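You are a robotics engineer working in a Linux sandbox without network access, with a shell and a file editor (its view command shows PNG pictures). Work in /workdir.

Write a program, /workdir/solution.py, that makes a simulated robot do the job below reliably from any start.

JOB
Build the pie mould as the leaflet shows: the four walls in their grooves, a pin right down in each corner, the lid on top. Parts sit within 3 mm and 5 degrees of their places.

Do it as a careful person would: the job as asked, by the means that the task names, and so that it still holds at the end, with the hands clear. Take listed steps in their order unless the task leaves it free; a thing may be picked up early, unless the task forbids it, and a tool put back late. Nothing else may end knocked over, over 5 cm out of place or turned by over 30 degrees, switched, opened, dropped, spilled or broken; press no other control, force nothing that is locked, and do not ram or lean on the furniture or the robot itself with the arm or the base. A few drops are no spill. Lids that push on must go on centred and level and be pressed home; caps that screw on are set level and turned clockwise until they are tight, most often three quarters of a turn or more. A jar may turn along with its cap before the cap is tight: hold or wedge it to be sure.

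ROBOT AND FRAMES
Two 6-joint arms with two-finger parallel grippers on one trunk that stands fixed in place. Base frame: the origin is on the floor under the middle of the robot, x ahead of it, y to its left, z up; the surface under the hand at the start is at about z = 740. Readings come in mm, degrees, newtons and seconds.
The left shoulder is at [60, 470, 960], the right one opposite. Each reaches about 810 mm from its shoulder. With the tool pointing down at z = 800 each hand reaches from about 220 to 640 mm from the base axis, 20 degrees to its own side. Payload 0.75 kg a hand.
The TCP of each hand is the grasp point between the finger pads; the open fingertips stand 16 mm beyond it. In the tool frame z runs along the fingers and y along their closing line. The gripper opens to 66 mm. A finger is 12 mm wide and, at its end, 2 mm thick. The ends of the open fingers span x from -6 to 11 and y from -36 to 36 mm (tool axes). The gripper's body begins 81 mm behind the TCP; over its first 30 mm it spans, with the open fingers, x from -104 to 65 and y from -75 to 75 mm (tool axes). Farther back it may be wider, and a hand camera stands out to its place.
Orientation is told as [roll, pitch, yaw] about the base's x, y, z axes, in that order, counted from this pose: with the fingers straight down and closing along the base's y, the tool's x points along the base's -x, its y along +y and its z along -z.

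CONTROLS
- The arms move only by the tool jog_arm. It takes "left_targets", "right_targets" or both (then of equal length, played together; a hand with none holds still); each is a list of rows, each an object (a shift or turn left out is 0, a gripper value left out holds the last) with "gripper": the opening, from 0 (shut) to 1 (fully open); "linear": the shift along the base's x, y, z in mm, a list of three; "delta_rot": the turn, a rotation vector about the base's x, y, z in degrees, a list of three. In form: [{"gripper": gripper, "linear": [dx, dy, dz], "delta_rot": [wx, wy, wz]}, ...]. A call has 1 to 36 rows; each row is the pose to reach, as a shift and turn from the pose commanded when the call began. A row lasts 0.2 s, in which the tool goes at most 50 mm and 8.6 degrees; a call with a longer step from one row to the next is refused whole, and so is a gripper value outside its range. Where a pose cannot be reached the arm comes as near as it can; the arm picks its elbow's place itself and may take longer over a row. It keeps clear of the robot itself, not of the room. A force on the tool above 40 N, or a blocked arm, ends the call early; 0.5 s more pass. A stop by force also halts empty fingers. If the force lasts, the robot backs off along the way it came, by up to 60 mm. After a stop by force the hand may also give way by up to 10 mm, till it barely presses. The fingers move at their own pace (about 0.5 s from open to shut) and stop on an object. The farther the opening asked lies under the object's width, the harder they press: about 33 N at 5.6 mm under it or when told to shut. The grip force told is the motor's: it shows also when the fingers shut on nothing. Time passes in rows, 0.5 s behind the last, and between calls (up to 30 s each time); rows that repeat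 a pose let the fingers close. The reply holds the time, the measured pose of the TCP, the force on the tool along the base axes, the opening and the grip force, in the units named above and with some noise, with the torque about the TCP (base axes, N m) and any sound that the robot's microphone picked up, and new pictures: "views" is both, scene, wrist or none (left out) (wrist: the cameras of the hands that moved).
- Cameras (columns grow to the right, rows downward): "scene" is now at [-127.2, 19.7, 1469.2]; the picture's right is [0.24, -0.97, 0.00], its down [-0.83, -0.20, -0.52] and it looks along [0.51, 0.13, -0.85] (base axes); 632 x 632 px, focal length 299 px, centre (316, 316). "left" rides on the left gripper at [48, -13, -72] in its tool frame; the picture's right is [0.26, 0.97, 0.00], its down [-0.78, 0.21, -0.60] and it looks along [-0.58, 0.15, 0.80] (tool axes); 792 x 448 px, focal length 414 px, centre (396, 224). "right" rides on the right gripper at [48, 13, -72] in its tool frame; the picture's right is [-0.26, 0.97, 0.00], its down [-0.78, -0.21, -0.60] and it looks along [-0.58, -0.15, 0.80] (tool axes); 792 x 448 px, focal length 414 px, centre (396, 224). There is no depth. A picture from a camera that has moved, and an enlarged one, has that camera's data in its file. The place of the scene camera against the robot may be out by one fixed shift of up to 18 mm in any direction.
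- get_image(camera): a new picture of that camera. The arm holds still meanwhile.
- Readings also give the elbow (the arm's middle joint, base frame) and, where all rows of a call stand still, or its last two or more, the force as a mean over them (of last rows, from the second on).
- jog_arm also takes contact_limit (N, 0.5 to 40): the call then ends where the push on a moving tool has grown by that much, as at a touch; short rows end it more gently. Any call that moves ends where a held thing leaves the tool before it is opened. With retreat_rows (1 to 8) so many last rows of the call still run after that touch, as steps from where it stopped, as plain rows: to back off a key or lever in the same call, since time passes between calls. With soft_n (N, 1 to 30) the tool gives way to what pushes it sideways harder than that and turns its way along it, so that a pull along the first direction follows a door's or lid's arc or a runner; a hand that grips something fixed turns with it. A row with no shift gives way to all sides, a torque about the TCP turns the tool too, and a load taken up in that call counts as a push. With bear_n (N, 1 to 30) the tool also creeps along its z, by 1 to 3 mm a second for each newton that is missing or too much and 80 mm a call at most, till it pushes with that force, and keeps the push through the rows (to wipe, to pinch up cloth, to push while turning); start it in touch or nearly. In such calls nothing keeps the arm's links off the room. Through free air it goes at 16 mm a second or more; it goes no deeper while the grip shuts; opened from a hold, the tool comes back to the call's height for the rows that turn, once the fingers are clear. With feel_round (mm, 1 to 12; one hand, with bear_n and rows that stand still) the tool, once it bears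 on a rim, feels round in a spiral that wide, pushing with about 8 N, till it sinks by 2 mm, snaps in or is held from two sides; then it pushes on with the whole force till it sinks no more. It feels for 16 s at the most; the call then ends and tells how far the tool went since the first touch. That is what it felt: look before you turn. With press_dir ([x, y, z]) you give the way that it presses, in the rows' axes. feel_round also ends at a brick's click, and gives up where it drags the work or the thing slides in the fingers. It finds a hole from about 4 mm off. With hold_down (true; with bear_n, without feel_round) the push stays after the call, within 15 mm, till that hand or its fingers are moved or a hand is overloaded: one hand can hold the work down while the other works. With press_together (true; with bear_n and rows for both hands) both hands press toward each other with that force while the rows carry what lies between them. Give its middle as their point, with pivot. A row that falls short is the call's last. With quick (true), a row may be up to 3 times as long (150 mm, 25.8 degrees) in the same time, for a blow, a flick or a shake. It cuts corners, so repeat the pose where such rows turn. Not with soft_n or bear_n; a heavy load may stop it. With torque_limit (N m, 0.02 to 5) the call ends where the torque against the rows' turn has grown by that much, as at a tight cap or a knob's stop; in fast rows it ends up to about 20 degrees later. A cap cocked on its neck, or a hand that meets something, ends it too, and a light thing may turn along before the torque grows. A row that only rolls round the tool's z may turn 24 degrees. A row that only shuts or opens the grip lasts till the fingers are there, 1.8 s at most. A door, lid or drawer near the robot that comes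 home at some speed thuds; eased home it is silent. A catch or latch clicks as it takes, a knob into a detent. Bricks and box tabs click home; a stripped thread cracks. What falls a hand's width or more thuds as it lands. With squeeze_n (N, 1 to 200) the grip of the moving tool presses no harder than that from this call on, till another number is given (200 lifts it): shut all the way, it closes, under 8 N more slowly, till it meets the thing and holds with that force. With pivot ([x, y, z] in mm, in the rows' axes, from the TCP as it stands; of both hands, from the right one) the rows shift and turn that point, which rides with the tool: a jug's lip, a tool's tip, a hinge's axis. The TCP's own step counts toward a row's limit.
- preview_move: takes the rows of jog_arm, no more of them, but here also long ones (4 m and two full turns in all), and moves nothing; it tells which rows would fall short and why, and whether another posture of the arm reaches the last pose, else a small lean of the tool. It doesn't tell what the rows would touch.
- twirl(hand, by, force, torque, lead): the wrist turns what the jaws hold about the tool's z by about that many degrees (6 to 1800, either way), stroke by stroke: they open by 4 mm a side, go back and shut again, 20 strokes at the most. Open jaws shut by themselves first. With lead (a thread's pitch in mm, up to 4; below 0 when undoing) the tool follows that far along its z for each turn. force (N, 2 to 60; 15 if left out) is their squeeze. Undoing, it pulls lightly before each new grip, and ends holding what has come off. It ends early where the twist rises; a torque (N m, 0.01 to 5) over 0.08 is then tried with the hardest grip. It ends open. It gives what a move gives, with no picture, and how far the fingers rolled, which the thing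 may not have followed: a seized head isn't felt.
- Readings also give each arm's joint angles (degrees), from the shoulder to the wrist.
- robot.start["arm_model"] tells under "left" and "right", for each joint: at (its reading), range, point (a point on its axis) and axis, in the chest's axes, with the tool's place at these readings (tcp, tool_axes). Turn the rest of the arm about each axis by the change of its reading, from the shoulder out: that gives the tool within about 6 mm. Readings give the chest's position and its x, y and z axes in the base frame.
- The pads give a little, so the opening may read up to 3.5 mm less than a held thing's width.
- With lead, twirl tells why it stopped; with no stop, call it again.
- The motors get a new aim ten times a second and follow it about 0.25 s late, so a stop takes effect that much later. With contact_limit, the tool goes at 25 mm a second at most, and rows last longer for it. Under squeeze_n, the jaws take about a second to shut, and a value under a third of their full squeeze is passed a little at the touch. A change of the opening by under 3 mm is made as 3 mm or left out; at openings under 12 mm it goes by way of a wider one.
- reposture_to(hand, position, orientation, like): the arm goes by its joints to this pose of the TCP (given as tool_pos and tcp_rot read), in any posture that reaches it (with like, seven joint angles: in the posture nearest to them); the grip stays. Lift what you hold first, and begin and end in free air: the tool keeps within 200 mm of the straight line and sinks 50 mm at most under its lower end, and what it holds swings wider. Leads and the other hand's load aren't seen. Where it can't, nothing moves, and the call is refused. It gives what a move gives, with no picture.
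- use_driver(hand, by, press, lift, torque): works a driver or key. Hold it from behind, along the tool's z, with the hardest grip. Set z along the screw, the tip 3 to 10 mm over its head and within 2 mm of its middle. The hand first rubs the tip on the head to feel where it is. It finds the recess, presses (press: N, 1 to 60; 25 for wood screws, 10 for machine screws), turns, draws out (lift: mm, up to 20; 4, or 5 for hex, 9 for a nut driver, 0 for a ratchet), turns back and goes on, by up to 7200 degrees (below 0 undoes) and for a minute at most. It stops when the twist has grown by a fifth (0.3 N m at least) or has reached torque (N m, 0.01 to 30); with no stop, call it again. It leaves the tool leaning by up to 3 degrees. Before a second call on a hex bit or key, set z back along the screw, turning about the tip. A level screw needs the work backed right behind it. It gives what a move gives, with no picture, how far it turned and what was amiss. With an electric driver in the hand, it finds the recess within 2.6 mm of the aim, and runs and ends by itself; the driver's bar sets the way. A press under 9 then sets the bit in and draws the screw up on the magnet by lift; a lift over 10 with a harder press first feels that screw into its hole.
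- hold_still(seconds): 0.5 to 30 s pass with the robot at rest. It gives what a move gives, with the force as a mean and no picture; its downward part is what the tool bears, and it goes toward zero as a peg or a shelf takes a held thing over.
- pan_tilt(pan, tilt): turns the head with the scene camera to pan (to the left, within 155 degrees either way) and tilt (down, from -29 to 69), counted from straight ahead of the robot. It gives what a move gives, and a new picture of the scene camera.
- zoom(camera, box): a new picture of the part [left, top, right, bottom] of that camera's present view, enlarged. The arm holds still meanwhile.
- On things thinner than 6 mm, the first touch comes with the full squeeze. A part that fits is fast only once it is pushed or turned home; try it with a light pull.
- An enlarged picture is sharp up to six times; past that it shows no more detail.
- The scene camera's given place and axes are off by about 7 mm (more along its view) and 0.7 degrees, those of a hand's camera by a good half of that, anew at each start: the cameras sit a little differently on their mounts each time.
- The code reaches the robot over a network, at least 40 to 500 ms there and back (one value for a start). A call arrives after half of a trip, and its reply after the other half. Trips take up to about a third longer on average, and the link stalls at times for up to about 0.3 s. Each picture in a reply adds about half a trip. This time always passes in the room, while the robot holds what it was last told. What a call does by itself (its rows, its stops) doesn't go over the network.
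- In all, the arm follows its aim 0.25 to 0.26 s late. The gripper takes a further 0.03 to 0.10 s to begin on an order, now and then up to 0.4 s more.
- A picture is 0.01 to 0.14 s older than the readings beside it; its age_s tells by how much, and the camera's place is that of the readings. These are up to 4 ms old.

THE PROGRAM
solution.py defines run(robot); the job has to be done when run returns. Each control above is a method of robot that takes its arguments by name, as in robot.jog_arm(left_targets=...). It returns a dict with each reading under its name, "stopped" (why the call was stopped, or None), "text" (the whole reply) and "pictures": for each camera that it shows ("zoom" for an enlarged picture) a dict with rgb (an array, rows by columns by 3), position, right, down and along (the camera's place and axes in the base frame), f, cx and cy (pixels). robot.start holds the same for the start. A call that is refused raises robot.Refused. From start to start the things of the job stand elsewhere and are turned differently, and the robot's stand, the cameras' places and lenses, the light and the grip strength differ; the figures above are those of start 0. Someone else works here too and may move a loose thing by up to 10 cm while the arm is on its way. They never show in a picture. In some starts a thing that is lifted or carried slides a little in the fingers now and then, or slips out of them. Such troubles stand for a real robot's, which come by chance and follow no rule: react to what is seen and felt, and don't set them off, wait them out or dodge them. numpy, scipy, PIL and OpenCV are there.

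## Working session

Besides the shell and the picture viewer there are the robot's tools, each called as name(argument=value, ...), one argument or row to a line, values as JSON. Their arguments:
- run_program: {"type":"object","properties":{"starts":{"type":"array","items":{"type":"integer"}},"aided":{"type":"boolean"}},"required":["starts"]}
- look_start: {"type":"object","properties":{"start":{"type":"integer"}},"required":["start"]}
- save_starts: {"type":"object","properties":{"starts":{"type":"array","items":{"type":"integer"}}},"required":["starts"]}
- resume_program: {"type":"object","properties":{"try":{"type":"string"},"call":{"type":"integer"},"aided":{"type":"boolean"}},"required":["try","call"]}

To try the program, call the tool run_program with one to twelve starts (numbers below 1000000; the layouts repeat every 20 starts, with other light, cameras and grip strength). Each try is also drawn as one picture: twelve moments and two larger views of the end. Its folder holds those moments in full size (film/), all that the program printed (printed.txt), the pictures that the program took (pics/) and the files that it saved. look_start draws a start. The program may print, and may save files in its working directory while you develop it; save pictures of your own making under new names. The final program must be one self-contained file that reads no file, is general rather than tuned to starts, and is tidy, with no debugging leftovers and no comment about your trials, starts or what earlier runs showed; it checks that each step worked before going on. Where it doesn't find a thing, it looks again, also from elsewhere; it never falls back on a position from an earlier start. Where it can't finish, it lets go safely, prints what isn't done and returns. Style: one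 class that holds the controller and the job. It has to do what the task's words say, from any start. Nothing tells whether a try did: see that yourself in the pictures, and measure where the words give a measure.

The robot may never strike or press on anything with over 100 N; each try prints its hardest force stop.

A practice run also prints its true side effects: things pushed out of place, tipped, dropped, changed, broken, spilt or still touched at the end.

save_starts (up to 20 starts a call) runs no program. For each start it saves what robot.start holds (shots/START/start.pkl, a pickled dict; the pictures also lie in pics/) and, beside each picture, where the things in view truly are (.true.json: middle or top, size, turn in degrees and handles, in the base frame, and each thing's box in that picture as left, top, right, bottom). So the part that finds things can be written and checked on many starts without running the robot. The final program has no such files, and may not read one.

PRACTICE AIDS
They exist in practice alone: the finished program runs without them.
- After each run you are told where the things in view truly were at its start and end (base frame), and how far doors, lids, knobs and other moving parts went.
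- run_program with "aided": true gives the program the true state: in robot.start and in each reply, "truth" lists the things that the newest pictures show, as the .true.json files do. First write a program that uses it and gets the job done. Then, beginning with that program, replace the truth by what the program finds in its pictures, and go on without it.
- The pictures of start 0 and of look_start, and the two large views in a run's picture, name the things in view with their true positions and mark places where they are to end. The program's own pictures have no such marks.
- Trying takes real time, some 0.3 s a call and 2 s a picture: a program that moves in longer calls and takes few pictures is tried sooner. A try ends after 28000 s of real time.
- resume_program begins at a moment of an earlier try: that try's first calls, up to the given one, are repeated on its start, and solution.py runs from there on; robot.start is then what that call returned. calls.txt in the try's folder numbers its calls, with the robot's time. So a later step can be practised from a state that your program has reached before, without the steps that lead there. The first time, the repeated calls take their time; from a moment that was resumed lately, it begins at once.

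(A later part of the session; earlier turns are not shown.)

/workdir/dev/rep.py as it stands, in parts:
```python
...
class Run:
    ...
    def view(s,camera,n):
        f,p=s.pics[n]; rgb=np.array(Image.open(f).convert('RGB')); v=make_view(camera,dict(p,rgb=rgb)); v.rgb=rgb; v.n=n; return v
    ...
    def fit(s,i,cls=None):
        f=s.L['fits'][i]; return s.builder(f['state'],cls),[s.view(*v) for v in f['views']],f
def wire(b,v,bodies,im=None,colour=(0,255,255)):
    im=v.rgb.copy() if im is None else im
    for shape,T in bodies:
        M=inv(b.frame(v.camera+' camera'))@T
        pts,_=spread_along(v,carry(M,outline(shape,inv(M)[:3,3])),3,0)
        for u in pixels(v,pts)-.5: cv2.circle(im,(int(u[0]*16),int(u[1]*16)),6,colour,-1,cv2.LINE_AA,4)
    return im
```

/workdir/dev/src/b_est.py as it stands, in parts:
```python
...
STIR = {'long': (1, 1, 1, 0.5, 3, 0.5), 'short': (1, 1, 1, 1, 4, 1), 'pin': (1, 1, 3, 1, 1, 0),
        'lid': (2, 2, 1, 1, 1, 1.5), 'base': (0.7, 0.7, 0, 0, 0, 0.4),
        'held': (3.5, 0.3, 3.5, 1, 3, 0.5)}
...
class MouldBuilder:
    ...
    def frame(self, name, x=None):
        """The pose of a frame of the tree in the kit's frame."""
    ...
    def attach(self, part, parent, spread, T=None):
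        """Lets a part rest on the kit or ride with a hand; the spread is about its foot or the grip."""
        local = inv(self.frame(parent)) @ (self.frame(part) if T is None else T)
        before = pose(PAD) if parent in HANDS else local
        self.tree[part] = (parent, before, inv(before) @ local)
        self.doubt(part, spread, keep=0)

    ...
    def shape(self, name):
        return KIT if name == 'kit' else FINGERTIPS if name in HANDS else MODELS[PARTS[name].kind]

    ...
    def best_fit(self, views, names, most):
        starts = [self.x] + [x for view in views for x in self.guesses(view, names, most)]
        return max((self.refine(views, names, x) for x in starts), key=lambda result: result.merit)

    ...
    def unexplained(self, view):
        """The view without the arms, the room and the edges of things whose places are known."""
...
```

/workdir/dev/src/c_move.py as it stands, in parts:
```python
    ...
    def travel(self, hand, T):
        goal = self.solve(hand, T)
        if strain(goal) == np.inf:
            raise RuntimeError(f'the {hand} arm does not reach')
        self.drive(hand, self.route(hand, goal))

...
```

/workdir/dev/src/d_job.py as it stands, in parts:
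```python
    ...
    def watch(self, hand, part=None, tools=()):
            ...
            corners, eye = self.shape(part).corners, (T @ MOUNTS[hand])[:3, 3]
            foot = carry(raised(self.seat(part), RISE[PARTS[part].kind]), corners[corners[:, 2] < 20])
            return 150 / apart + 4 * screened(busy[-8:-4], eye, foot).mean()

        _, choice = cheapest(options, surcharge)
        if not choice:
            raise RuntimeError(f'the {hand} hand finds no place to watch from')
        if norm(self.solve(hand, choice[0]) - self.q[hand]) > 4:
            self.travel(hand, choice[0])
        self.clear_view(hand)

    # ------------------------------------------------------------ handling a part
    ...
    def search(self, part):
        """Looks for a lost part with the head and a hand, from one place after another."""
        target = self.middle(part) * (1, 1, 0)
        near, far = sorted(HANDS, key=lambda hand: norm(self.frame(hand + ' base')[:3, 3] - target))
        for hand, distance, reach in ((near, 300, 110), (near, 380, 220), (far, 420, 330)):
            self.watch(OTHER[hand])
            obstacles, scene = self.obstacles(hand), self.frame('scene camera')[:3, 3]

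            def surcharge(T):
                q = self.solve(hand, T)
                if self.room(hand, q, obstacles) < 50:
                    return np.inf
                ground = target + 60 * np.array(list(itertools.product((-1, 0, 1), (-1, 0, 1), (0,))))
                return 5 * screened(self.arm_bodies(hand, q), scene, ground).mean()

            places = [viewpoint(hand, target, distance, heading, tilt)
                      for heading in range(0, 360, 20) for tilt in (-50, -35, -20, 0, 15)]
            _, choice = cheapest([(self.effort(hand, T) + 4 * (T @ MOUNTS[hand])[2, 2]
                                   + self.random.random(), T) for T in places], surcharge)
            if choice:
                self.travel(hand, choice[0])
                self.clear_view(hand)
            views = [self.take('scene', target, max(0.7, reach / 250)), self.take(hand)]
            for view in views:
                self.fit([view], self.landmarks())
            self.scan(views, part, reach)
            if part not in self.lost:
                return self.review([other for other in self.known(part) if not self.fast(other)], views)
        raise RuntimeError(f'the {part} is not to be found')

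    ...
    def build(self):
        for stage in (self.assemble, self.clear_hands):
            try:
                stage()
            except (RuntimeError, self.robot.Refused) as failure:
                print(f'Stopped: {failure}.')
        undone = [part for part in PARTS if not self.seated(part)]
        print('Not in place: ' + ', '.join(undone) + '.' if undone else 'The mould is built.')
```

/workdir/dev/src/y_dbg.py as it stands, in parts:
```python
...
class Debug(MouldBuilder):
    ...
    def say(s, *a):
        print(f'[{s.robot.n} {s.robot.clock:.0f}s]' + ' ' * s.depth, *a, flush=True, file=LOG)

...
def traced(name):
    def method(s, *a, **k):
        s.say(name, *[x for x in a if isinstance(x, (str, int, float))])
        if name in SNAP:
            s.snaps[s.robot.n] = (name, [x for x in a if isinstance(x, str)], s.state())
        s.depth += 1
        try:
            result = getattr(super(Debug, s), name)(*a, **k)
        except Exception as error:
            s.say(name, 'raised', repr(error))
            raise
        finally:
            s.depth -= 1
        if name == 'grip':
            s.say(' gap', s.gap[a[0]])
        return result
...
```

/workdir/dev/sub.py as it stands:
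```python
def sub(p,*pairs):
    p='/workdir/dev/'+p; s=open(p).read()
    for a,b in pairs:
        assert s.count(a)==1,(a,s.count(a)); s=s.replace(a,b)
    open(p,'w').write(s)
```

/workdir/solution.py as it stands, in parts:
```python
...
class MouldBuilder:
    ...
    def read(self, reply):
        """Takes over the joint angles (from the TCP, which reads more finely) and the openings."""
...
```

```bash
cd /workdir/dev && export OMP_NUM_THREADS=1 && (python3 t_plan.py 0 1 2 3 4 6 7 > /tmp/p1.txt 2>&1 & python3 t_plan.py 8 9 10 11 12 16 17 > /tmp/p2.txt 2>&1; wait; cat /tmp/p1.txt /tmp/p2.txt | cut -c1-620)
```

```text
The mould is built.
0 (410, 130) rows 1409 time 19 
   far long wall: L s0,z60 t0v- w3 e73 | near long wall: L s0,z60 t5v+ w3 e94 | left short wall: L s0,z61 t0v+ w3 e99 | right short wall: L s0,z61 t0v+ w3 e56 | far left pin: L s0,z74 t0v+ w13 e60 | near right pin: R s0,z74 t15^+ w13 e60 | near left pin: L s0,z74 t5^- w13 e51 | far right pin: L s0,z74 t15^- w13 e44 | lid: L s0,z33 t20v- w27 e47
The mould is built.
1 (460, -20) rows 1469 time 24 
   far long wall: L s10,z60 t30^- w3 e47 | near long wall: L s0,z60 t10^- w3 e45 | left short wall: L s0,z61 t0v- w3 e53 | right short wall: L s14,z65 t35^- w3 e88 > R s-14,z65 t40v+ w3 (5s) | right short wall: R s-14,z65 t40v+ w3 e90 | far left pin: L s0,z74 t40v- w13 e50 | near right pin: R s0,z74 t0v- w13 e74 | near left pin: R s0,z74 t25v- w13 e51 | far right pin: R s0,z74 t5v+ w13 e56 | lid: R s0,z33 t10^+ w27 e48
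The mould is built.
2 (560, 30) rows 1519 time 22 
   far long wall: L s50,z60 t50v- w3 e39 | near long wall: L s10,z60 t20^- w3 e43 | left short wall: L s0,z61 t10^- w3 e44 | right short wall: L s14,z65 t35^- w3 e53 > R s-14,z65 t40v+ w3 | right short wall: R s-14,z65 t40v+ w3 e57 | far left pin: L s0,z74 t35^- w13 e45 | near right pin: R s0,z74 t20v+ w13 e59 | near left pin: L s0,z74 t50^- w13 e43 | far right pin: R s0,z74 t35^+ w13 e52 | lid: R s0,z33 t45^+ w27 e43
The mould is built.
3 (560, 130) rows 1463 time 16 
   far long wall: L s10,z60 t30^- w3 e42 | near long wall: L s0,z60 t0v- w3 e49 | left short wall: L s0,z61 t0v- w3 e53 | right short wall: L s0,z61 t35^- w3 e50 | far left pin: L s0,z74 t15^- w13 e55 | near right pin: R s0,z74 t35v+ w13 e50 | near left pin: L s0,z74 t25^- w13 e50 | far right pin: L s0,z74 t35v- w13 e47 | lid: L s0,z33 t40^- w27 e44
The mould is built.
4 (460, 30) rows 1313 time 17 
   far long wall: L s10,z60 t15^- w3 e46 | near long wall: L s0,z60 t0v- w3 e51 | left short wall: L s0,z61 t0v+ w3 e68 | right short wall: L s7,z65 t50v- w3 e45 | far left pin: L s0,z74 t25v- w13 e50 | near right pin: R s0,z74 t0v+ w13 e60 | near left pin: L s0,z74 t35v- w13 e44 | far right pin: R s0,z74 t15v- w13 e58 | lid: R s0,z33 t20^+ w27 e46
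The mould is built.
6 (510, 130) rows 1512 time 16 
   far long wall: L s0,z60 t10^- w3 e46 | near long wall: L s0,z60 t0v+ w3 e68 | left short wall: L s0,z61 t5^- w3 e80 | right short wall: L s0,z61 t25^- w3 e56 | far left pin: L s0,z74 t5v- w13 e48 | near right pin: R s0,z74 t30v+ w13 e58 | near left pin: L s0,z74 t15^- w13 e47 | far right pin: L s0,z74 t25^- w13 e44 | lid: L s0,z33 t30^- w27 e40
The mould is built.
7 (460, 130) rows 1366 time 17 
   far long wall: L s0,z60 t0v- w3 e57 | near long wall: L s0,z60 t0v+ w3 e81 | left short wall: L s0,z61 t0v- w3 e89 | right short wall: L s0,z61 t10^- w3 e54 | far left pin: L s0,z74 t0v+ w13 e54 | near right pin: R s0,z74 t20v+ w13 e55 | near left pin: L s0,z74 t10^- w13 e51 | far right pin: L s0,z74 t20v- w13 e44 | lid: L s0,z33 t25v- w27 e44
The mould is built.
8 (410, 80) rows 1552 time 18 
   far long wall: L s0,z60 t0v- w3 e60 | near long wall: L s0,z60 t0v- w3 e78 | left short wall: L s0,z61 t0v- w3 e90 | right short wall: L s0,z61 t15^- w3 e54 | far left pin: L s0,z74 t5^- w13 e48 | near right pin: R s0,z74 t0v- w13 e56 | near left pin: L s0,z74 t20^- w13 e51 | far right pin: R s0,z74 t15v+ w13 e57 | lid: R s0,z33 t25^+ w27 e44
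The mould is built.
9 (610, 30) rows 1599 time 18 
   far long wall: L s40,z60 t40v- w3 e41 lean18 | near long wall: L s20,z60 t40v- w3 e41 | left short wall: L s0,z61 t25^- w3 e46 | right short wall: L s14,z65 t35^- w3 e53 > R s-14,z65 t40v+ w3 | right short wall: R s-14,z65 t40v+ w3 e47 | far left pin: L s0,z74 t45^- w13 e48 | near right pin: R s0,z74 t30v+ w13 e58 | near left pin: L s0,z74 t55v- w13 e37 | far right pin: R s0,z74 t45^- w13 e50 | lid: R s0,z33 t45v+ w27 e28
The mould is built.
10 (510, -70) rows 1401 time 19 
   far long wall: R s-30,z60 t40^+ w3 e44 | near long wall: R s-10,z60 t35^+ w3 e47 | left short wall: L s0,z61 t20^- w3 e39 | right short wall: R s-14,z61 t35v+ w3 e27 | far left pin: R s0,z74 t35^+ w13 e47 | near right pin: R s0,z74 t0v- w13 e72 | near left pin: R s0,z74 t25v- w13 e57 | far right pin: R s0,z74 t10^- w13 e61 | lid: R s0,z33 t10^+ w27 e46
The mould is built.
11 (510, 30) rows 1516 time 22 
   far long wall: L s10,z60 t30^- w3 e40 | near long wall: L s0,z60 t10^- w3 e47 | left short wall: L s0,z61 t0v- w3 e50 | right short wall: L s14,z65 t35^- w3 e72 > R s-14,z65 t40v+ w3 (5s) | right short wall: R s-14,z65 t40v+ w3 e75 | far left pin: L s0,z74 t30^- w13 e48 | near right pin: R s0,z74 t10v+ w13 e59 | near left pin: L s0,z74 t40v- w13 e42 | far right pin: R s0,z74 t25^- w13 e58 | lid: R s0,z33 t30^+ w27 e43
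The mould is built.
12 (560, -20) rows 1548 time 23 
   far long wall: L s30,z60 t40^- w3 e37 lean12 | near long wall: L s20,z60 t30^- w3 e40 | left short wall: L s0,z61 t20^- w3 e41 | right short wall: L s14,z65 t35^- w3 e53 > R s-14,z65 t40v+ w3 | right short wall: R s-14,z65 t40v+ w3 e57 | far left pin: L s0,z74 t50v- w13 e41 | near right pin: R s0,z74 t10v+ w13 e57 | near left pin: R s0,z74 t40v- w13 e45 | far right pin: R s0,z74 t25^+ w13 e50 | lid: R s0,z33 t30v- w27 e43
The mould is built.
16 (510, -20) rows 1512 time 24 
   far long wall: L s30,z60 t40^- w3 e40 | near long wall: L s10,z60 t20^- w3 e46 | left short wall: L s0,z61 t10^- w3 e47 | right short wall: L s14,z65 t35^- w3 e72 > R s-14,z65 t40v+ w3 (5s) | right short wall: R s-14,z65 t40v+ w3 e75 | far left pin: L s0,z74 t45v- w13 e48 | near right pin: R s0,z74 t0v+ w13 e60 | near left pin: R s0,z74 t35v- w13 e54 | far right pin: R s0,z74 t15^- w13 e56 | lid: R s0,z33 t20^- w27 e45
The mould is built.
17 (610, 130) rows 1578 time 20 
   far long wall: L s10,z60 t35^- w3 e36 lean9 | near long wall: L s10,z60 t15^- w3 e44 | left short wall: L s0,z61 t10^- w3 e50 | right short wall: L s0,z61 t50v- w3 e44 | far left pin: L s0,z74 t25^- w13 e56 | near right pin: R s0,z74 t45v+ w13 e47 | near left pin: L s0,z74 t30^- w13 e47 | far right pin: L s0,z74 t50^- w13 e44 | lid: R s0,z33 t35v+ w27 e39 > L s0,z33 t25^- w27 | lid: L s0,z33 t25^- w27 e47
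```

```bash
cd /workdir/dev && python3 - <<'EOF'
from sub import sub
sub('src/d_job.py',
('''            except (RuntimeError, self.robot.Refused) as failure:
                print(f'Stopped: {failure}.')
''','''            except Exception as failure:
                print(f'Stopped: {failure}.')
'''))
sub('src/c_move.py',
('''            self.travel(hand, choice[0])
            visited.append(self.q[hand])
''','''            if choice:
                self.travel(hand, choice[0])
            visited.append(self.q[hand])
'''))
sub('src/y_dbg.py',
('''            s.say(name, 'raised', repr(error))
''','''            s.say(name, 'raised', repr(error))
            if not isinstance(error, RuntimeError):
                s.say(traceback.format_exc()[-900:])
'''))
EOF
python3 mk.py ov=0 v=1 limit=1900 && python3 -c "import ast;ast.parse(open('/workdir/solution.py').read())" && df -h /workdir | tail -1 && du -sh /workdir/runs
```

```text
/dev/vda        252G  5.7G   76G   7% /
4.2G	/workdir/runs
```

run_program(
  starts=[3,6,37,61,62,64,65,68,69,70,72,76],
  aided=true,
)

```text
start 3: the program ran to its end; ended at 755 s after 366 calls; force stops 0; side effects: none; picture: runs/018_start3/film.png
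truly, at the start (base frame, mm): long mould wall middle [395.0, 365.0, 788.0], turned -90.0 degrees; short mould wall middle [515.0, 425.0, 788.0], turned -90.0 degrees; long mould wall middle [455.0, 365.0, 788.0], turned -90.0 degrees; short mould wall middle [515.0, 303.0, 788.0], turned -90.0 degrees; corner pin middle [394.0, -40.0, 792.0], turned -90.0 degrees; corner pin middle [394.0, -85.0, 792.0], turned -90.0 degrees; corner pin middle [394.0, -131.0, 792.0], turned -90.0 degrees; corner pin middle [394.0, -175.0, 792.0], turned -90.0 degrees; wooden mould lid middle [490.0, -105.0, 773.0], turned -90.0 degrees; mould board middle [530.0, 130.0, 761.0], turned -90.0 degrees; mould base middle [560.0, 130.0, 759.0], turned -90.0 degrees
truly, at the end (base frame, mm): long mould wall middle [520.0, 129.0, 792.0], turned 90.0 degrees; short mould wall middle [561.0, 219.0, 792.0], turned 0.0 degrees; long mould wall middle [600.0, 129.0, 792.0], turned 90.0 degrees; short mould wall middle [561.0, 39.0, 792.0], turned 0.0 degrees; corner pin middle [600.0, 220.0, 804.0], turned -57.0 degrees; corner pin middle [521.0, 219.0, 804.0], turned -58.0 degrees; corner pin middle [601.0, 38.0, 804.0], turned -60.0 degrees; corner pin middle [521.0, 38.0, 804.0], turned -180.0 degrees; wooden mould lid middle [562.0, 129.0, 842.0], turned -90.0 degrees; mould board middle [530.0, 130.0, 761.0], turned -90.0 degrees; mould base middle [560.0, 130.0, 759.0], turned -90.0 degrees; leaflet middle [854.0, 152.0, 873.0], turned -99.0 degrees
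The mould is built.
cpu 104.258401409

start 6: the program ran to its end; ended at 785 s after 376 calls; force stops 0; side effects: none; picture: runs/018_start6/film.png
truly, at the start (base frame, mm): long mould wall middle [345.0, 365.0, 788.0], turned -90.0 degrees; short mould wall middle [465.0, 425.0, 788.0], turned -90.0 degrees; long mould wall middle [405.0, 365.0, 788.0], turned -90.0 degrees; short mould wall middle [465.0, 303.0, 788.0], turned -90.0 degrees; corner pin middle [344.0, -40.0, 792.0], turned -90.0 degrees; corner pin middle [344.0, -85.0, 792.0], turned -90.0 degrees; corner pin middle [344.0, -131.0, 792.0], turned -90.0 degrees; corner pin middle [344.0, -175.0, 792.0], turned -90.0 degrees; wooden mould lid middle [440.0, -105.0, 773.0], turned -90.0 degrees; mould board middle [480.0, 130.0, 761.0], turned -90.0 degrees; mould base middle [510.0, 130.0, 759.0], turned -90.0 degrees
truly, at the end (base frame, mm): long mould wall middle [470.0, 130.0, 792.0], turned -90.0 degrees; short mould wall middle [511.0, 220.0, 792.0], turned 180.0 degrees; long mould wall middle [550.0, 129.0, 792.0], turned 90.0 degrees; short mould wall middle [510.0, 40.0, 792.0], turned -1.0 degrees; corner pin middle [551.0, 219.0, 804.0], turned -120.0 degrees; corner pin middle [471.0, 220.0, 804.0], turned 0.0 degrees; corner pin middle [550.0, 39.0, 804.0], turned -90.0 degrees; corner pin middle [471.0, 40.0, 804.0], turned 146.0 degrees; wooden mould lid middle [511.0, 129.0, 842.0], turned -90.0 degrees; mould base middle [510.0, 130.0, 759.0], turned -90.0 degrees; mould board middle [480.0, 130.0, 761.0], turned -90.0 degrees; leaflet middle [808.0, 126.0, 873.0], turned -99.0 degrees
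The mould is built.
cpu 111.544751099

start 37: the program ran to its end; ended at 844 s after 381 calls; force stops 0; side effects: none; picture: runs/018_start37/film.png
truly, at the start (base frame, mm): long mould wall middle [445.0, 365.0, 788.0], turned -90.0 degrees; short mould wall middle [565.0, 425.0, 788.0], turned -90.0 degrees; long mould wall middle [505.0, 365.0, 788.0], turned -90.0 degrees; short mould wall middle [565.0, 303.0, 788.0], turned -90.0 degrees; corner pin middle [444.0, -40.0, 792.0], turned -90.0 degrees; corner pin middle [444.0, -86.0, 792.0], turned -90.0 degrees; corner pin middle [444.0, -131.0, 792.0], turned -90.0 degrees; corner pin middle [444.0, -175.0, 792.0], turned -90.0 degrees; wooden mould lid middle [540.0, -105.0, 773.0], turned -90.0 degrees; mould board middle [580.0, 130.0, 761.0], turned -90.0 degrees; mould base middle [610.0, 130.0, 759.0], turned -90.0 degrees
truly, at the end (base frame, mm): long mould wall middle [570.0, 130.0, 792.0], turned 90.0 degrees; short mould wall middle [611.0, 220.0, 792.0], turned -180.0 degrees; long mould wall middle [650.0, 130.0, 792.0], turned -90.0 degrees; short mould wall middle [610.0, 40.0, 792.0], turned 0.0 degrees; corner pin middle [650.0, 220.0, 804.0], turned -56.0 degrees; corner pin middle [571.0, 220.0, 804.0], turned -59.0 degrees; corner pin middle [651.0, 40.0, 804.0], turned -76.0 degrees; corner pin middle [571.0, 40.0, 804.0], turned -180.0 degrees; wooden mould lid middle [610.0, 130.0, 842.0], turned -90.0 degrees; mould base middle [610.0, 130.0, 759.0], turned -90.0 degrees; mould board middle [580.0, 130.0, 761.0], turned -90.0 degrees; leaflet middle [919.0, 177.0, 873.0], turned -91.0 degrees
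The mould is built.
cpu 108.329101512

start 61: the program ran to its end; ended at 801 s after 390 calls; force stops 0; side effects: none; picture: runs/018_start61/film.png
truly, at the start (base frame, mm): long mould wall middle [295.0, 215.0, 788.0], turned -90.0 degrees; short mould wall middle [415.0, 275.0, 788.0], turned -90.0 degrees; long mould wall middle [355.0, 215.0, 788.0], turned -90.0 degrees; short mould wall middle [415.0, 153.0, 788.0], turned -90.0 degrees; corner pin middle [294.0, -190.0, 792.0], turned -90.0 degrees; corner pin middle [294.0, -235.0, 792.0], turned -90.0 degrees; corner pin middle [294.0, -281.0, 792.0], turned -90.0 degrees; corner pin middle [294.0, -325.0, 792.0], turned -90.0 degrees; wooden mould lid middle [390.0, -255.0, 773.0], turned -90.0 degrees; mould board middle [430.0, -20.0, 761.0], turned -90.0 degrees; mould base middle [460.0, -20.0, 759.0], turned -90.0 degrees
truly, at the end (base frame, mm): long mould wall middle [420.0, -20.0, 792.0], turned 90.0 degrees; short mould wall middle [461.0, 70.0, 792.0], turned 0.0 degrees; long mould wall middle [501.0, -21.0, 792.0], turned -90.0 degrees; short mould wall middle [461.0, -110.0, 792.0], turned 180.0 degrees; corner pin middle [500.0, 69.0, 804.0], turned -73.0 degrees; corner pin middle [420.0, 70.0, 804.0], turned 15.0 degrees; corner pin middle [501.0, -110.0, 804.0], turned -135.0 degrees; corner pin middle [421.0, -110.0, 804.0], turned 60.0 degrees; wooden mould lid middle [461.0, -20.0, 842.0], turned -90.0 degrees; mould base middle [460.0, -20.0, 759.0], turned -90.0 degrees; mould board middle [430.0, -20.0, 761.0], turned -90.0 degrees; leaflet middle [779.0, -22.0, 873.0], turned -80.0 degrees
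The mould is built.
cpu 126.888197641

start 62: the program ran to its end; ended at 883 s after 378 calls; force stops 0; side effects: none; picture: runs/018_start62/film.png
truly, at the start (base frame, mm): long mould wall middle [395.0, 265.0, 788.0], turned -90.0 degrees; short mould wall middle [515.0, 325.0, 788.0], turned -90.0 degrees; long mould wall middle [455.0, 265.0, 788.0], turned -90.0 degrees; short mould wall middle [515.0, 203.0, 788.0], turned -90.0 degrees; corner pin middle [394.0, -140.0, 792.0], turned -90.0 degrees; corner pin middle [394.0, -185.0, 792.0], turned -90.0 degrees; corner pin middle [394.0, -230.0, 792.0], turned -90.0 degrees; corner pin middle [394.0, -275.0, 792.0], turned -90.0 degrees; wooden mould lid middle [490.0, -205.0, 773.0], turned -90.0 degrees; mould board middle [530.0, 30.0, 761.0], turned -90.0 degrees; mould base middle [560.0, 30.0, 759.0], turned -90.0 degrees
truly, at the end (base frame, mm): long mould wall middle [520.0, 30.0, 792.0], turned -90.0 degrees; short mould wall middle [561.0, 121.0, 792.0], turned 180.0 degrees; long mould wall middle [600.0, 31.0, 792.0], turned -90.0 degrees; short mould wall middle [561.0, -60.0, 792.0], turned -180.0 degrees; corner pin middle [601.0, 121.0, 804.0], turned -105.0 degrees; corner pin middle [521.0, 121.0, 804.0], turned -103.0 degrees; corner pin middle [601.0, -59.0, 804.0], turned 60.0 degrees; corner pin middle [520.0, -60.0, 804.0], turned -180.0 degrees; wooden mould lid middle [560.0, 30.0, 842.0], turned -90.0 degrees; mould base middle [560.0, 30.0, 759.0], turned -90.0 degrees; mould board middle [530.0, 30.0, 761.0], turned -90.0 degrees; leaflet middle [847.0, -22.0, 873.0], turned -91.0 degrees
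The mould is built.
cpu 119.111997977

start 64: the program ran to its end; ended at 888 s after 383 calls; force stops 0; side effects: none; picture: runs/018_start64/film.png
truly, at the start (base frame, mm): long mould wall middle [295.0, 265.0, 788.0], turned -90.0 degrees; short mould wall middle [415.0, 325.0, 788.0], turned -90.0 degrees; long mould wall middle [355.0, 265.0, 788.0], turned -90.0 degrees; short mould wall middle [415.0, 203.0, 788.0], turned -90.0 degrees; corner pin middle [294.0, -140.0, 792.0], turned -90.0 degrees; corner pin middle [294.0, -185.0, 792.0], turned -90.0 degrees; corner pin middle [294.0, -231.0, 792.0], turned -90.0 degrees; corner pin middle [294.0, -275.0, 792.0], turned -90.0 degrees; wooden mould lid middle [390.0, -205.0, 773.0], turned -90.0 degrees; mould board middle [430.0, 30.0, 761.0], turned -90.0 degrees; mould base middle [460.0, 30.0, 759.0], turned -90.0 degrees; leaflet middle [745.0, 73.0, 873.0], turned -95.0 degrees
truly, at the end (base frame, mm): long mould wall middle [420.0, 29.0, 792.0], turned -90.0 degrees; short mould wall middle [461.0, 120.0, 792.0], turned 0.0 degrees; long mould wall middle [500.0, 30.0, 792.0], turned -90.0 degrees; short mould wall middle [461.0, -61.0, 792.0], turned 0.0 degrees; corner pin middle [500.0, 120.0, 804.0], turned -134.0 degrees; corner pin middle [421.0, 119.0, 804.0], turned -15.0 degrees; corner pin middle [501.0, -60.0, 804.0], turned 119.0 degrees; corner pin middle [421.0, -61.0, 804.0], turned 121.0 degrees; wooden mould lid middle [460.0, 30.0, 842.0], turned -90.0 degrees; mould base middle [460.0, 30.0, 759.0], turned -90.0 degrees; mould board middle [430.0, 30.0, 761.0], turned -90.0 degrees; leaflet middle [745.0, 73.0, 873.0], turned -95.0 degrees
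Setback: something is in the way of the left hand.
The mould is built.
cpu 111.193208239

start 65: the program ran to its end; ended at 1133 s after 315 calls; force stops 0; side effects: none; picture: runs/018_start65/film.png
truly, at the start (base frame, mm): long mould wall middle [295.0, 265.0, 788.0], turned -90.0 degrees; short mould wall middle [415.0, 325.0, 788.0], turned -90.0 degrees; long mould wall middle [355.0, 265.0, 788.0], turned -90.0 degrees; short mould wall middle [415.0, 203.0, 788.0], turned -90.0 degrees; corner pin middle [294.0, -140.0, 792.0], turned -90.0 degrees; corner pin middle [294.0, -185.0, 792.0], turned -90.0 degrees; corner pin middle [294.0, -230.0, 792.0], turned -90.0 degrees; corner pin middle [294.0, -275.0, 792.0], turned -90.0 degrees; wooden mould lid middle [390.0, -205.0, 773.0], turned -90.0 degrees; mould board middle [430.0, 30.0, 761.0], turned -90.0 degrees; mould base middle [460.0, 30.0, 759.0], turned -90.0 degrees
truly, at the end (base frame, mm): long mould wall middle [420.0, 31.0, 792.0], turned 90.0 degrees; short mould wall middle [459.0, 120.0, 792.0], turned 0.0 degrees; long mould wall middle [500.0, 30.0, 792.0], turned -90.0 degrees; short mould wall middle [460.0, -62.0, 792.0], turned 0.0 degrees; corner pin middle [294.0, -140.0, 792.0], turned -90.0 degrees; corner pin middle [294.0, -185.0, 792.0], turned -90.0 degrees; corner pin middle [294.0, -231.0, 792.0], turned -90.0 degrees; corner pin middle [294.0, -275.0, 792.0], turned -90.0 degrees; wooden mould lid middle [390.0, -205.0, 773.0], turned -90.0 degrees; mould base middle [460.0, 30.0, 759.0], turned -90.0 degrees; mould board middle [430.0, 30.0, 761.0], turned -90.0 degrees; leaflet middle [754.0, -15.0, 873.0], turned -96.0 degrees
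Setback: the right short wall is in its place after all.
Setback: no hand can bring the right short wall to its place.
Setback: the right short wall is not to be found.
Setback: the right short wall is not to be found.
Setback: the right short wall is not to be found.
Setback: the right short wall is not to be found.
Setback: the right short wall is not to be found.
Setback: the right short wall is not to be found.
Setback: the right short wall is not to be found.
Setback: the right short wall is not to be found.
Setback: the right short wall is not to be found.
Stopped: the right short wall will not go into its place.
Not in place: right short wall, far left pin, near right pin, near left pin, far right pin, lid.
cpu 550.329710862

start 68: the program ran to its end; ended at 796 s after 375 calls; force stops 0; side effects: none; picture: runs/018_start68/film.png
truly, at the start (base frame, mm): long mould wall middle [245.0, 315.0, 788.0], turned -90.0 degrees; short mould wall middle [365.0, 375.0, 788.0], turned -90.0 degrees; long mould wall middle [305.0, 315.0, 788.0], turned -90.0 degrees; short mould wall middle [365.0, 253.0, 788.0], turned -90.0 degrees; corner pin middle [244.0, -90.0, 792.0], turned -90.0 degrees; corner pin middle [244.0, -135.0, 792.0], turned -90.0 degrees; corner pin middle [244.0, -180.0, 792.0], turned -90.0 degrees; corner pin middle [244.0, -225.0, 792.0], turned -90.0 degrees; wooden mould lid middle [340.0, -155.0, 773.0], turned -90.0 degrees; mould board middle [380.0, 80.0, 761.0], turned -90.0 degrees; mould base middle [410.0, 80.0, 759.0], turned -90.0 degrees; leaflet middle [696.0, 109.0, 873.0], turned -83.0 degrees
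truly, at the end (base frame, mm): long mould wall middle [370.0, 80.0, 792.0], turned 90.0 degrees; short mould wall middle [411.0, 170.0, 792.0], turned 180.0 degrees; long mould wall middle [450.0, 80.0, 792.0], turned 90.0 degrees; short mould wall middle [410.0, -10.0, 792.0], turned 0.0 degrees; corner pin middle [451.0, 170.0, 804.0], turned -60.0 degrees; corner pin middle [371.0, 170.0, 804.0], turned 59.0 degrees; corner pin middle [451.0, -10.0, 804.0], turned -150.0 degrees; corner pin middle [371.0, -10.0, 804.0], turned -149.0 degrees; wooden mould lid middle [410.0, 79.0, 842.0], turned -90.0 degrees; mould base middle [410.0, 80.0, 759.0], turned -90.0 degrees; mould board middle [380.0, 80.0, 761.0], turned -90.0 degrees; leaflet middle [696.0, 109.0, 873.0], turned -83.0 degrees
[65] STOPPED stopped in row 13 (left hand): the held thing left the tool; the commanded pose is now the measured one
Setback: the left arm fell short: stopped in row 13 (left hand): the held thing left the tool; the commanded pose is now the measured one.
The mould is built.
cpu 123.903243908

start 69: the program ran to its end; ended at 936 s after 410 calls; force stops 0; side effects: none; picture: runs/018_start69/film.png
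truly, at the start (base frame, mm): long mould wall middle [445.0, 265.0, 788.0], turned -90.0 degrees; short mould wall middle [565.0, 325.0, 788.0], turned -90.0 degrees; long mould wall middle [505.0, 265.0, 788.0], turned -90.0 degrees; short mould wall middle [565.0, 203.0, 788.0], turned -90.0 degrees; corner pin middle [444.0, -140.0, 792.0], turned -90.0 degrees; corner pin middle [444.0, -186.0, 792.0], turned -90.0 degrees; corner pin middle [444.0, -231.0, 792.0], turned -90.0 degrees; corner pin middle [444.0, -275.0, 792.0], turned -90.0 degrees; wooden mould lid middle [540.0, -205.0, 773.0], turned -90.0 degrees; mould board middle [580.0, 30.0, 761.0], turned -90.0 degrees; mould base middle [610.0, 30.0, 759.0], turned -90.0 degrees
truly, at the end (base frame, mm): long mould wall middle [571.0, 29.0, 792.0], turned -90.0 degrees; short mould wall middle [611.0, 120.0, 792.0], turned 0.0 degrees; long mould wall middle [651.0, 30.0, 792.0], turned -90.0 degrees; short mould wall middle [610.0, -61.0, 792.0], turned -180.0 degrees; corner pin middle [651.0, 120.0, 804.0], turned -104.0 degrees; corner pin middle [572.0, 120.0, 804.0], turned -14.0 degrees; corner pin middle [650.0, -60.0, 804.0], turned 179.0 degrees; corner pin middle [570.0, -61.0, 804.0], turned -180.0 degrees; wooden mould lid middle [610.0, 29.0, 842.0], turned -90.0 degrees; mould board middle [580.0, 30.0, 761.0], turned -90.0 degrees; mould base middle [611.0, 30.0, 759.0], turned -90.0 degrees; leaflet middle [912.0, -26.0, 873.0], turned -78.0 degrees
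The mould is built.
cpu 118.674367169

start 70: the program ran to its end; ended at 972 s after 450 calls; force stops 0; side effects: none; picture: runs/018_start70/film.png
truly, at the start (base frame, mm): long mould wall middle [345.0, 165.0, 788.0], turned -90.0 degrees; short mould wall middle [465.0, 225.0, 788.0], turned -90.0 degrees; long mould wall middle [405.0, 165.0, 788.0], turned -90.0 degrees; short mould wall middle [465.0, 103.0, 788.0], turned -90.0 degrees; corner pin middle [344.0, -240.0, 792.0], turned -90.0 degrees; corner pin middle [344.0, -285.0, 792.0], turned -90.0 degrees; corner pin middle [344.0, -331.0, 792.0], turned -90.0 degrees; corner pin middle [344.0, -375.0, 792.0], turned -90.0 degrees; wooden mould lid middle [440.0, -305.0, 773.0], turned -90.0 degrees; mould board middle [480.0, -70.0, 761.0], turned -90.0 degrees; mould base middle [510.0, -70.0, 759.0], turned -90.0 degrees
truly, at the end (base frame, mm): long mould wall middle [470.0, -70.0, 792.0], turned -90.0 degrees; short mould wall middle [510.0, 20.0, 792.0], turned 0.0 degrees; long mould wall middle [550.0, -70.0, 792.0], turned -90.0 degrees; short mould wall middle [511.0, -160.0, 792.0], turned 180.0 degrees; corner pin middle [550.0, 20.0, 804.0], turned 120.0 degrees; corner pin middle [471.0, 20.0, 804.0], turned 0.0 degrees; corner pin middle [551.0, -160.0, 804.0], turned -166.0 degrees; corner pin middle [470.0, -160.0, 804.0], turned 120.0 degrees; wooden mould lid middle [509.0, -71.0, 842.0], turned -90.0 degrees; mould base middle [510.0, -70.0, 759.0], turned -90.0 degrees; mould board middle [480.0, -70.0, 761.0], turned -90.0 degrees; leaflet middle [791.0, -152.0, 873.0], turned -84.0 degrees
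Setback: the left short wall is in its place after all.
Setback: the left short wall or the base is not where it was.
The mould is built.
cpu 154.015544846

start 72: the program ran to its end; ended at 919 s after 397 calls; force stops 0; side effects: none; picture: runs/018_start72/film.png
truly, at the start (base frame, mm): long mould wall middle [395.0, 215.0, 788.0], turned -90.0 degrees; short mould wall middle [515.0, 275.0, 788.0], turned -90.0 degrees; long mould wall middle [455.0, 215.0, 788.0], turned -90.0 degrees; short mould wall middle [515.0, 153.0, 788.0], turned -90.0 degrees; corner pin middle [394.0, -190.0, 792.0], turned -90.0 degrees; corner pin middle [394.0, -235.0, 792.0], turned -90.0 degrees; corner pin middle [394.0, -281.0, 792.0], turned -90.0 degrees; corner pin middle [394.0, -325.0, 792.0], turned -90.0 degrees; wooden mould lid middle [490.0, -255.0, 773.0], turned -90.0 degrees; mould board middle [530.0, -20.0, 761.0], turned -90.0 degrees; mould base middle [560.0, -20.0, 759.0], turned -90.0 degrees
truly, at the end (base frame, mm): long mould wall middle [520.0, -20.0, 792.0], turned -90.0 degrees; short mould wall middle [560.0, 70.0, 792.0], turned 0.0 degrees; long mould wall middle [600.0, -20.0, 792.0], turned -90.0 degrees; short mould wall middle [561.0, -110.0, 792.0], turned 180.0 degrees; corner pin middle [600.0, 70.0, 804.0], turned -90.0 degrees; corner pin middle [520.0, 70.0, 804.0], turned 31.0 degrees; corner pin middle [601.0, -110.0, 804.0], turned -17.0 degrees; corner pin middle [521.0, -110.0, 804.0], turned 179.0 degrees; wooden mould lid middle [561.0, -20.0, 842.0], turned -90.0 degrees; mould base middle [560.0, -20.0, 759.0], turned -90.0 degrees; mould board middle [530.0, -20.0, 761.0], turned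 -90.0 degrees; leaflet middle [853.0, -112.0, 873.0], turned -90.0 degrees
Setback: the lid or the base is not where it was.
The mould is built.
cpu 131.002096179

start 76: the program ran to its end; ended at 804 s after 399 calls; force stops 0; side effects: none; picture: runs/018_start76/film.png
truly, at the start (base frame, mm): long mould wall middle [345.0, 215.0, 788.0], turned -90.0 degrees; short mould wall middle [465.0, 275.0, 788.0], turned -90.0 degrees; long mould wall middle [405.0, 215.0, 788.0], turned -90.0 degrees; short mould wall middle [465.0, 153.0, 788.0], turned -90.0 degrees; corner pin middle [344.0, -190.0, 792.0], turned -90.0 degrees; corner pin middle [344.0, -235.0, 792.0], turned -90.0 degrees; corner pin middle [344.0, -281.0, 792.0], turned -90.0 degrees; corner pin middle [344.0, -325.0, 792.0], turned -90.0 degrees; wooden mould lid middle [440.0, -255.0, 773.0], turned -90.0 degrees; mould board middle [480.0, -20.0, 761.0], turned -90.0 degrees; mould base middle [510.0, -20.0, 759.0], turned -90.0 degrees
truly, at the end (base frame, mm): long mould wall middle [470.0, -20.0, 792.0], turned -90.0 degrees; short mould wall middle [510.0, 70.0, 792.0], turned -180.0 degrees; long mould wall middle [550.0, -20.0, 792.0], turned -90.0 degrees; short mould wall middle [511.0, -110.0, 792.0], turned -180.0 degrees; corner pin middle [550.0, 70.0, 804.0], turned -103.0 degrees; corner pin middle [470.0, 70.0, 804.0], turned -34.0 degrees; corner pin middle [551.0, -109.0, 804.0], turned 105.0 degrees; corner pin middle [471.0, -110.0, 804.0], turned 121.0 degrees; wooden mould lid middle [510.0, -19.0, 842.0], turned 90.0 degrees; mould base middle [510.0, -20.0, 759.0], turned -90.0 degrees; mould board middle [480.0, -20.0, 761.0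], turned -90.0 degrees; leaflet middle [794.0, -28.0, 873.0], turned -96.0 degrees
The mould is built.
cpu 120.593047068
```

```bash
cd /workdir/dev && cat tv.py && ls ../runs | tail -14 && grep -n "raised\|work_on\|recover" ../runs/018_start65/trace.txt | head -40
```

```text
"""tv.py RUN_startS pattern before after : compact trace around matches"""
import sys,re,glob
r,pat,b,a=sys.argv[1],sys.argv[2],int(sys.argv[3]),int(sys.argv[4])
L=[l.rstrip() for l in open(glob.glob(f'/workdir/runs/{r}')[0]+'/trace.txt') if not re.search(r'kit \d+ OK| grip |locate |watch |fetch raised| plan ',l)]
def c(l):
    l=re.sub(r'others.*s at','at',l); l=re.sub(r"\['.*'\]",lambda m:''.join(x[0] for x in re.findall(r"'(\w+)'",m.group(0))),l); l=re.sub(r' sd \[.*?\]','',l)
    if len(sys.argv)<6: l=re.sub(r' dq .*','',l)
    return re.sub(r' +',' ',l).replace('[ ','[').replace('drive ','').replace('(True,)','T').replace('(False,)','F')[:170]
last=-1
for i,l in enumerate(L):
    if re.search(pat,l):
        print('--')
        for j in range(max(i-b,last+1),min(len(L),i+a+1)): print(c(L[j])); last=j
016_start57
017_start0
018_start3
018_start37
018_start6
018_start61
018_start62
018_start64
018_start65
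018_start68
018_start69
018_start70
018_start72
018_start76
42:[22 71s] work_on far long wall
104:[55 134s] work_on near long wall
179:[97 209s] work_on left short wall
244:[135 278s] work_on right short wall
310:[174 352s] work_on right short wall
325:[180 367s]    reach raised RuntimeError('the right short wall is in its place after all')
326:[180 367s]   straighten raised RuntimeError('the right short wall is in its place after all')
327:[180 367s]  work_on raised RuntimeError('the right short wall is in its place after all')
328:[180 367s] recover right short wall
331:[182 371s] work_on right short wall
344:[186 380s] work_on right short wall
347:[186 380s]    plan raised RuntimeError('no hand can bring the right short wall to its place')
348:[186 380s]   fetch raised RuntimeError('no hand can bring the right short wall to its place')
349:[186 380s]  work_on raised RuntimeError('no hand can bring the right short wall to its place')
350:[186 380s] recover right short wall
353:[188 394s] work_on right short wall
383:[200 454s]   search raised RuntimeError('the right short wall is not to be found')
384:[200 454s]  work_on raised RuntimeError('the right short wall is not to be found')
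385:[200 454s] recover right short wall
388:[202 481s] work_on right short wall
419:[213 531s]   search raised RuntimeError('the right short wall is not to be found')
420:[213 531s]  work_on raised RuntimeError('the right short wall is not to be found')
421:[213 531s] recover right short wall
424:[215 558s] work_on right short wall
455:[228 622s]   search raised RuntimeError('the right short wall is not to be found')
456:[228 622s]  work_on raised RuntimeError('the right short wall is not to be found')
457:[228 622s] recover right short wall
460:[230 650s] work_on right short wall
491:[241 701s]   search raised RuntimeError('the right short wall is not to be found')
492:[241 701s]  work_on raised RuntimeError('the right short wall is not to be found')
493:[241 701s] recover right short wall
496:[243 730s] work_on right short wall
527:[254 782s]   search raised RuntimeError('the right short wall is not to be found')
528:[254 782s]  work_on raised RuntimeError('the right short wall is not to be found')
529:[254 782s] recover right short wall
532:[256 809s] work_on right short wall
563:[269 868s]   search raised RuntimeError('the right short wall is not to be found')
564:[269 868s]  work_on raised RuntimeError('the right short wall is not to be found')
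565:[269 868s] recover right short wall
568:[271 892s] work_on right short wall
```

```bash
cd /workdir/dev && python3 tv.py 018_start65 '^\[174 .*work_on' 26 62; cat mo.py
```

```text
--
[146 306s] left rows 2 T at [-46.1 173.1 60.6] miss [-0.9 0.3 -0.9]
[147 308s] gap 1.9
[148 310s] left rows 8 F at [-44.9 173.9 92.2] miss [0.7 0.8 1.2]
[148 310s] back_off left
[148 310s] insert right short wall
[148 310s] gap 65.9
[150 324s] left rows 50 () at [-1.9 -107.6 92.5] miss [-1.1 0.6 -3.5]
[153 324s] review
[153 324s] fit#90 srl right short wall 1 OK q 1.37 n 354 m 273 chi 1 at [-2. -107.4 32.4] turn [0.4 -0. -0.5] | err [0. -0.6 0.4] tilt 0.4/0 yaw 0.0
[154 328s] left rows 6 T at [-1.5 -97.9 74.8] miss [-1.3 1.9 -10.2]
[155 330s] left rows 5 T at [-0.3 -100. 84.6] miss [-0.1 -0.2 -0.4]
[156 332s] left rows 5 T at [-0.8 -89.4 78.4] miss [-0.7 0.5 -4.6]
[157 334s] left rows 4 T at [-0.8 -90.2 80.5] miss [-0.7 -0.3 -2.6]
[158 336s] left rows 3 T at [-0.2 -89.9 82.5] miss [-0.1 -0. -0.6]
[161 336s] review
[161 336s] fit#94 srl right short wall 1 OK q 1.42 n 351 m 285 chi 1 at [-0.2 -91. 21.6] turn [-0.6 -0.3 0.4] | err [-0.3 -0.6 0.6] tilt 0.6/1 yaw 0.0
[162 340s] left rows 8 F at [0.2 -90.3 70.8] miss [-0.1 -0.3 1.9]
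[163 343s] left rows 5 F at [-0. -90.7 67.6] miss [-0.4 -0.7 4.7]
[165 345s] gap 14.1
[165 345s] withdraw left
[166 347s] left rows 5 T at [1.3 -86.5 66.4] miss [0.9 -1.5 1.4]
[167 349s] left rows 2 T at [0.7 -89.7 68.7] miss [0.4 -2.7 3.8]
[168 352s] left rows 9 T at [1.2 -89.7 105.7] miss [0.5 0. 2. ]
[171 352s] review
[171 352s] fit#98 srl right short wall 1 OK q 1.50 n 360 m 322 chi 4 at [-0.9 -91. 4.8] turn [3.3 0.3 0.2] | err [-0.7 -1. 0.8] tilt 3.3/3 yaw 0.0
[174 352s] review
[174 352s] work_on right short wall
[174 352s] straighten right short wall
[175 361s] left rows 24 () at [-66.3 147.7 182. ] miss [0.8 -0. 2. ]
[176 363s] gap 65.9
[176 363s] reach right right short wall
[176 363s] gap 65.9
[177 367s] right rows 18 () at [-2.6 -97.8 110.5] miss [-1.5 -0.4 -1. ]
[180 367s] fit#105 srl right short wall 1 OK q 1.60 n 487 m 486 chi 2 at [-0.1 -90.2 4.2] turn [3.1 -0.1 0.1] | err [-0.2 -0.2 0.1] tilt 3.1/3 yaw 0.0
[180 367s] reach raised RuntimeError('the right short wall is in its place after all')
[180 367s] straighten raised RuntimeError('the right short wall is in its place after all')
[180 367s] work_on raised RuntimeError('the right short wall is in its place after all')
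[180 367s] recover right short wall
[182 371s] back_off left
[182 371s] back_off right
[182 371s] work_on right short wall
[182 371s] search right short wall
[182 371s] gap 65.9
[184 380s] right rows 34 () at [39.9 -118.7 199.3] miss [0.7 0.3 -3. ]
[184 380s] gap 65.9
[186 380s] scan right short wall 110
[186 380s] fit#108 sr right short wall 1 OK q 1.41 n 87 m 71 chi 0 at [137.8 -73.2 44.4] turn [-95.9 100.4 -38.7] | err [164.1 20.7 -20. ] tilt 132.8/3 yaw 0.0
[186 380s] review
[186 380s] work_on right short wall
[186 380s] fetch right short wall
[186 380s] work_on raised RuntimeError('no hand can bring the right short wall to its place')
[186 380s] recover right short wall
[188 394s] back_off left
[188 394s] back_off right
[188 394s] work_on right short wall
[188 394s] search right short wall
[188 394s] gap 65.9
[189 397s] right rows 8 () at [160.1 -101.8 207.4] miss [1.1 -0.1 1.7]
[189 397s] gap 65.9
[191 397s] scan right short wall 110
[191 397s] gap 65.9
[193 423s] right rows 67 () at [150.9 -172.4 270.2] miss [0.9 0.1 -1.5]
[193 423s] gap 65.9
[195 423s] scan right short wall 220
[197 451s] right rows 36 () at [-26.7 -135.8 208.8] miss [1. -0.3 2.3]
[197 451s] gap 65.9
[198 454s] left rows 8 () at [8.9 109.7 228.7] miss [-1.7 0.9 0.2]
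[198 454s] gap 65.9
[200 454s] scan right short wall 330
[200 454s] search raised RuntimeError('the right short wall is not to be found')
[200 454s] work_on raised RuntimeError('the right short wall is not to be found')
[200 454s] recover right short wall
[202 481s] back_off left
[202 481s] back_off right
[202 481s] work_on right short wall
[202 481s] search right short wall
[203 484s] left rows 9 () at [-26.6 134.7 208.6] miss [0.7 -0.3 2. ]
[203 484s] gap 65.9
[204 490s] right rows 22 () at [159.4 -101. 207.3] miss [0.4 0.7 1.7]
[204 490s] gap 65.9
[206 490s] scan right short wall 110
[206 490s] gap 65.9
[207 505s] right rows 9 () at [90. -139.9 271.2] miss [2. -0.7 0.9]
[207 505s] gap 65.9
[209 505s] scan right short wall 220
[210 528s] right rows 22 () at [-28.6 -135.4 205.8] miss [-1.3 -0.4 -0.6]
[210 528s] gap 65.9
[211 531s] left rows 9 () at [10.6 109.6 228.1] miss [0.1 0.9 -0.5]
[211 531s] gap 65.9
"""mo.py RUN fitnos... -> /tmp/m.png montage of overlays"""
import sys,glob,cv2,numpy as np
d=glob.glob('/workdir/runs/'+sys.argv[1])[0]
ims=[cv2.imread(f) for n in sys.argv[2:] for f in sorted(glob.glob(f'{d}/ov_{int(n):03d}_*.jpg'))]
H=448
ims=[cv2.resize(im,(im.shape[1]*H//im.shape[0],H),interpolation=cv2.INTER_AREA) for im in ims]
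rows=[[]]
for im in ims:
    if sum(i.shape[1] for i in rows[-1])+im.shape[1]>1600: rows.append([])
    rows[-1].append(im)
rows=[np.hstack(r) for r in rows]; W=max(r.shape[1] for r in rows)
cv2.imwrite('/tmp/m.png',np.vstack([np.pad(r,((0,0),(0,W-r.shape[1]),(0,0))) for r in rows]))
```

```bash
cd /workdir/dev && cat lib.py | head -30 && cat mkcases.py && cat > t_dbg.py <<'EOF'
from rep import *
R=Run('018_start65'); part='right short wall'
b,v2,f=R.fit(107); b.fit(v2,f['names']); views=[R.view(*R.L['fits'][106]['views'][0])]+v2
print(R.L['fits'][106]['views'],f['views'], b.frame(part)[:3,3])
um=[b.unexplained(v) for v in views]
x,P=b.x.copy(),b.P.copy()
for vs in (views,um):
    b.x,b.P=x.copy(),P.copy(); b.attach(part,'kit',np.add(STIR['short'],1),b.frame(part))
    r=b.best_fit(vs,[part],150); print(r.quality,r.count,b.frame(part,r.x)[:3,3])
ims=[]
for v,u in zip(views,um):
    g=np.clip(np.sqrt((u.gx**2+u.gy**2).sum(2))*120,0,255).astype(np.uint8)
    ims.append(np.hstack([cv2.resize(i,(i.shape[1]*448//i.shape[0],448)) for i in (wire(b,v,[(b.shape(part),b.frame(part))]),np.dstack([g]*3))]))
W=max(i.shape[1] for i in ims)
cv2.imwrite('/tmp/m.png',np.vstack([np.pad(i,((0,0),(0,W-i.shape[1]),(0,0))) for i in ims])[...,::-1])
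EOF
OMP_NUM_THREADS=1 python3 t_dbg.py
```

```text
import pickle,glob,os,sys,time
_src=''.join(open('/workdir/dev/src/'+f).read() for f in ('a_geo.py','b_est.py','c_move.py','d_job.py'))
open('/tmp/all.py','w').write(_src)
exec(compile(_src,'/tmp/all.py','exec'))
np.set_printoptions(suppress=True,linewidth=220,precision=2)
def rundir(r): return sorted(glob.glob(f'/workdir/runs/{r}*'))[0]
def load(r): return pickle.load(open(rundir(r)+'/log.pkl','rb'))
"""collects the search pictures of runs with their truth -> cases.pkl"""
from rep import *
import re
NAMES={'long': 'long mould wall', 'short': 'short mould wall', 'pin': 'corner pin', 'lid': 'wooden mould lid','base':'mould base'}
cases=[]
for d in sorted(sum((glob.glob(f'/workdir/runs/{p}_*') for p in sys.argv[1:]),[])):
    r=os.path.basename(d); L=load(r); F=L['fits']; log={e['n']:e for e in L['log']}; count={}
    for i,f in enumerate(F[:-1]):
        st=f['state']
        if st['lost'] and f['names'][0]=='kit' and f['views'][0][0]=='scene' and F[i+1]['names'][0]=='kit' and F[i+1]['views'][0][1]==f['views'][0][1]+1 and log[f['views'][0][1]+1]['name']=='get_image':
            part=sorted(st['lost'])[0]; key=part; count[key]=count.get(key,0)+1
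            if count[key]>4: continue
            b=MouldBuilder.__new__(MouldBuilder); vars(b).update(st)
            things={}
            for n in (f['views'][0][1],f['views'][0][1]+1):
                t=log[n]['reply']['truth']; t=t['things'] if isinstance(t,dict) else t
                for x in t: things[(x['name'],tuple(np.round(np.array(x['centre'])/5)))]=x
            for e in L['log']:
                t=e['reply'].get('truth') or []; t=t['things'] if isinstance(t,dict) else t
                base=[x for x in t if x['name']=='mould base']
                if base: origin=np.r_[base[0]['centre'][:2],752]; break
            kind=PARTS[part].kind
            same=[x for x in things.values() if x['name']==NAMES[kind] and all(norm(x['centre']-origin-b.middle(p))>9 for p in b.known() if PARTS[p].kind==kind)]
            truth=(same[0]['centre']-origin,same[0]['tilt']) if same else None
            cases.append(dict(run=r,i=i,part=part,truth=truth,k=count[key])); print(r,i,part,count[key],'last',b.middle(part),'true',truth)
pickle.dump(cases,open('cases.pkl','wb'))
[('scene', 185)] [('right', 186)] [ -0.14 -90.24   4.2 ]
1.54313815645594 261 [ -0.42 -89.28   4.1 ]
1.1110996227108807 251 [ -0.54 -89.8    4.47]
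```

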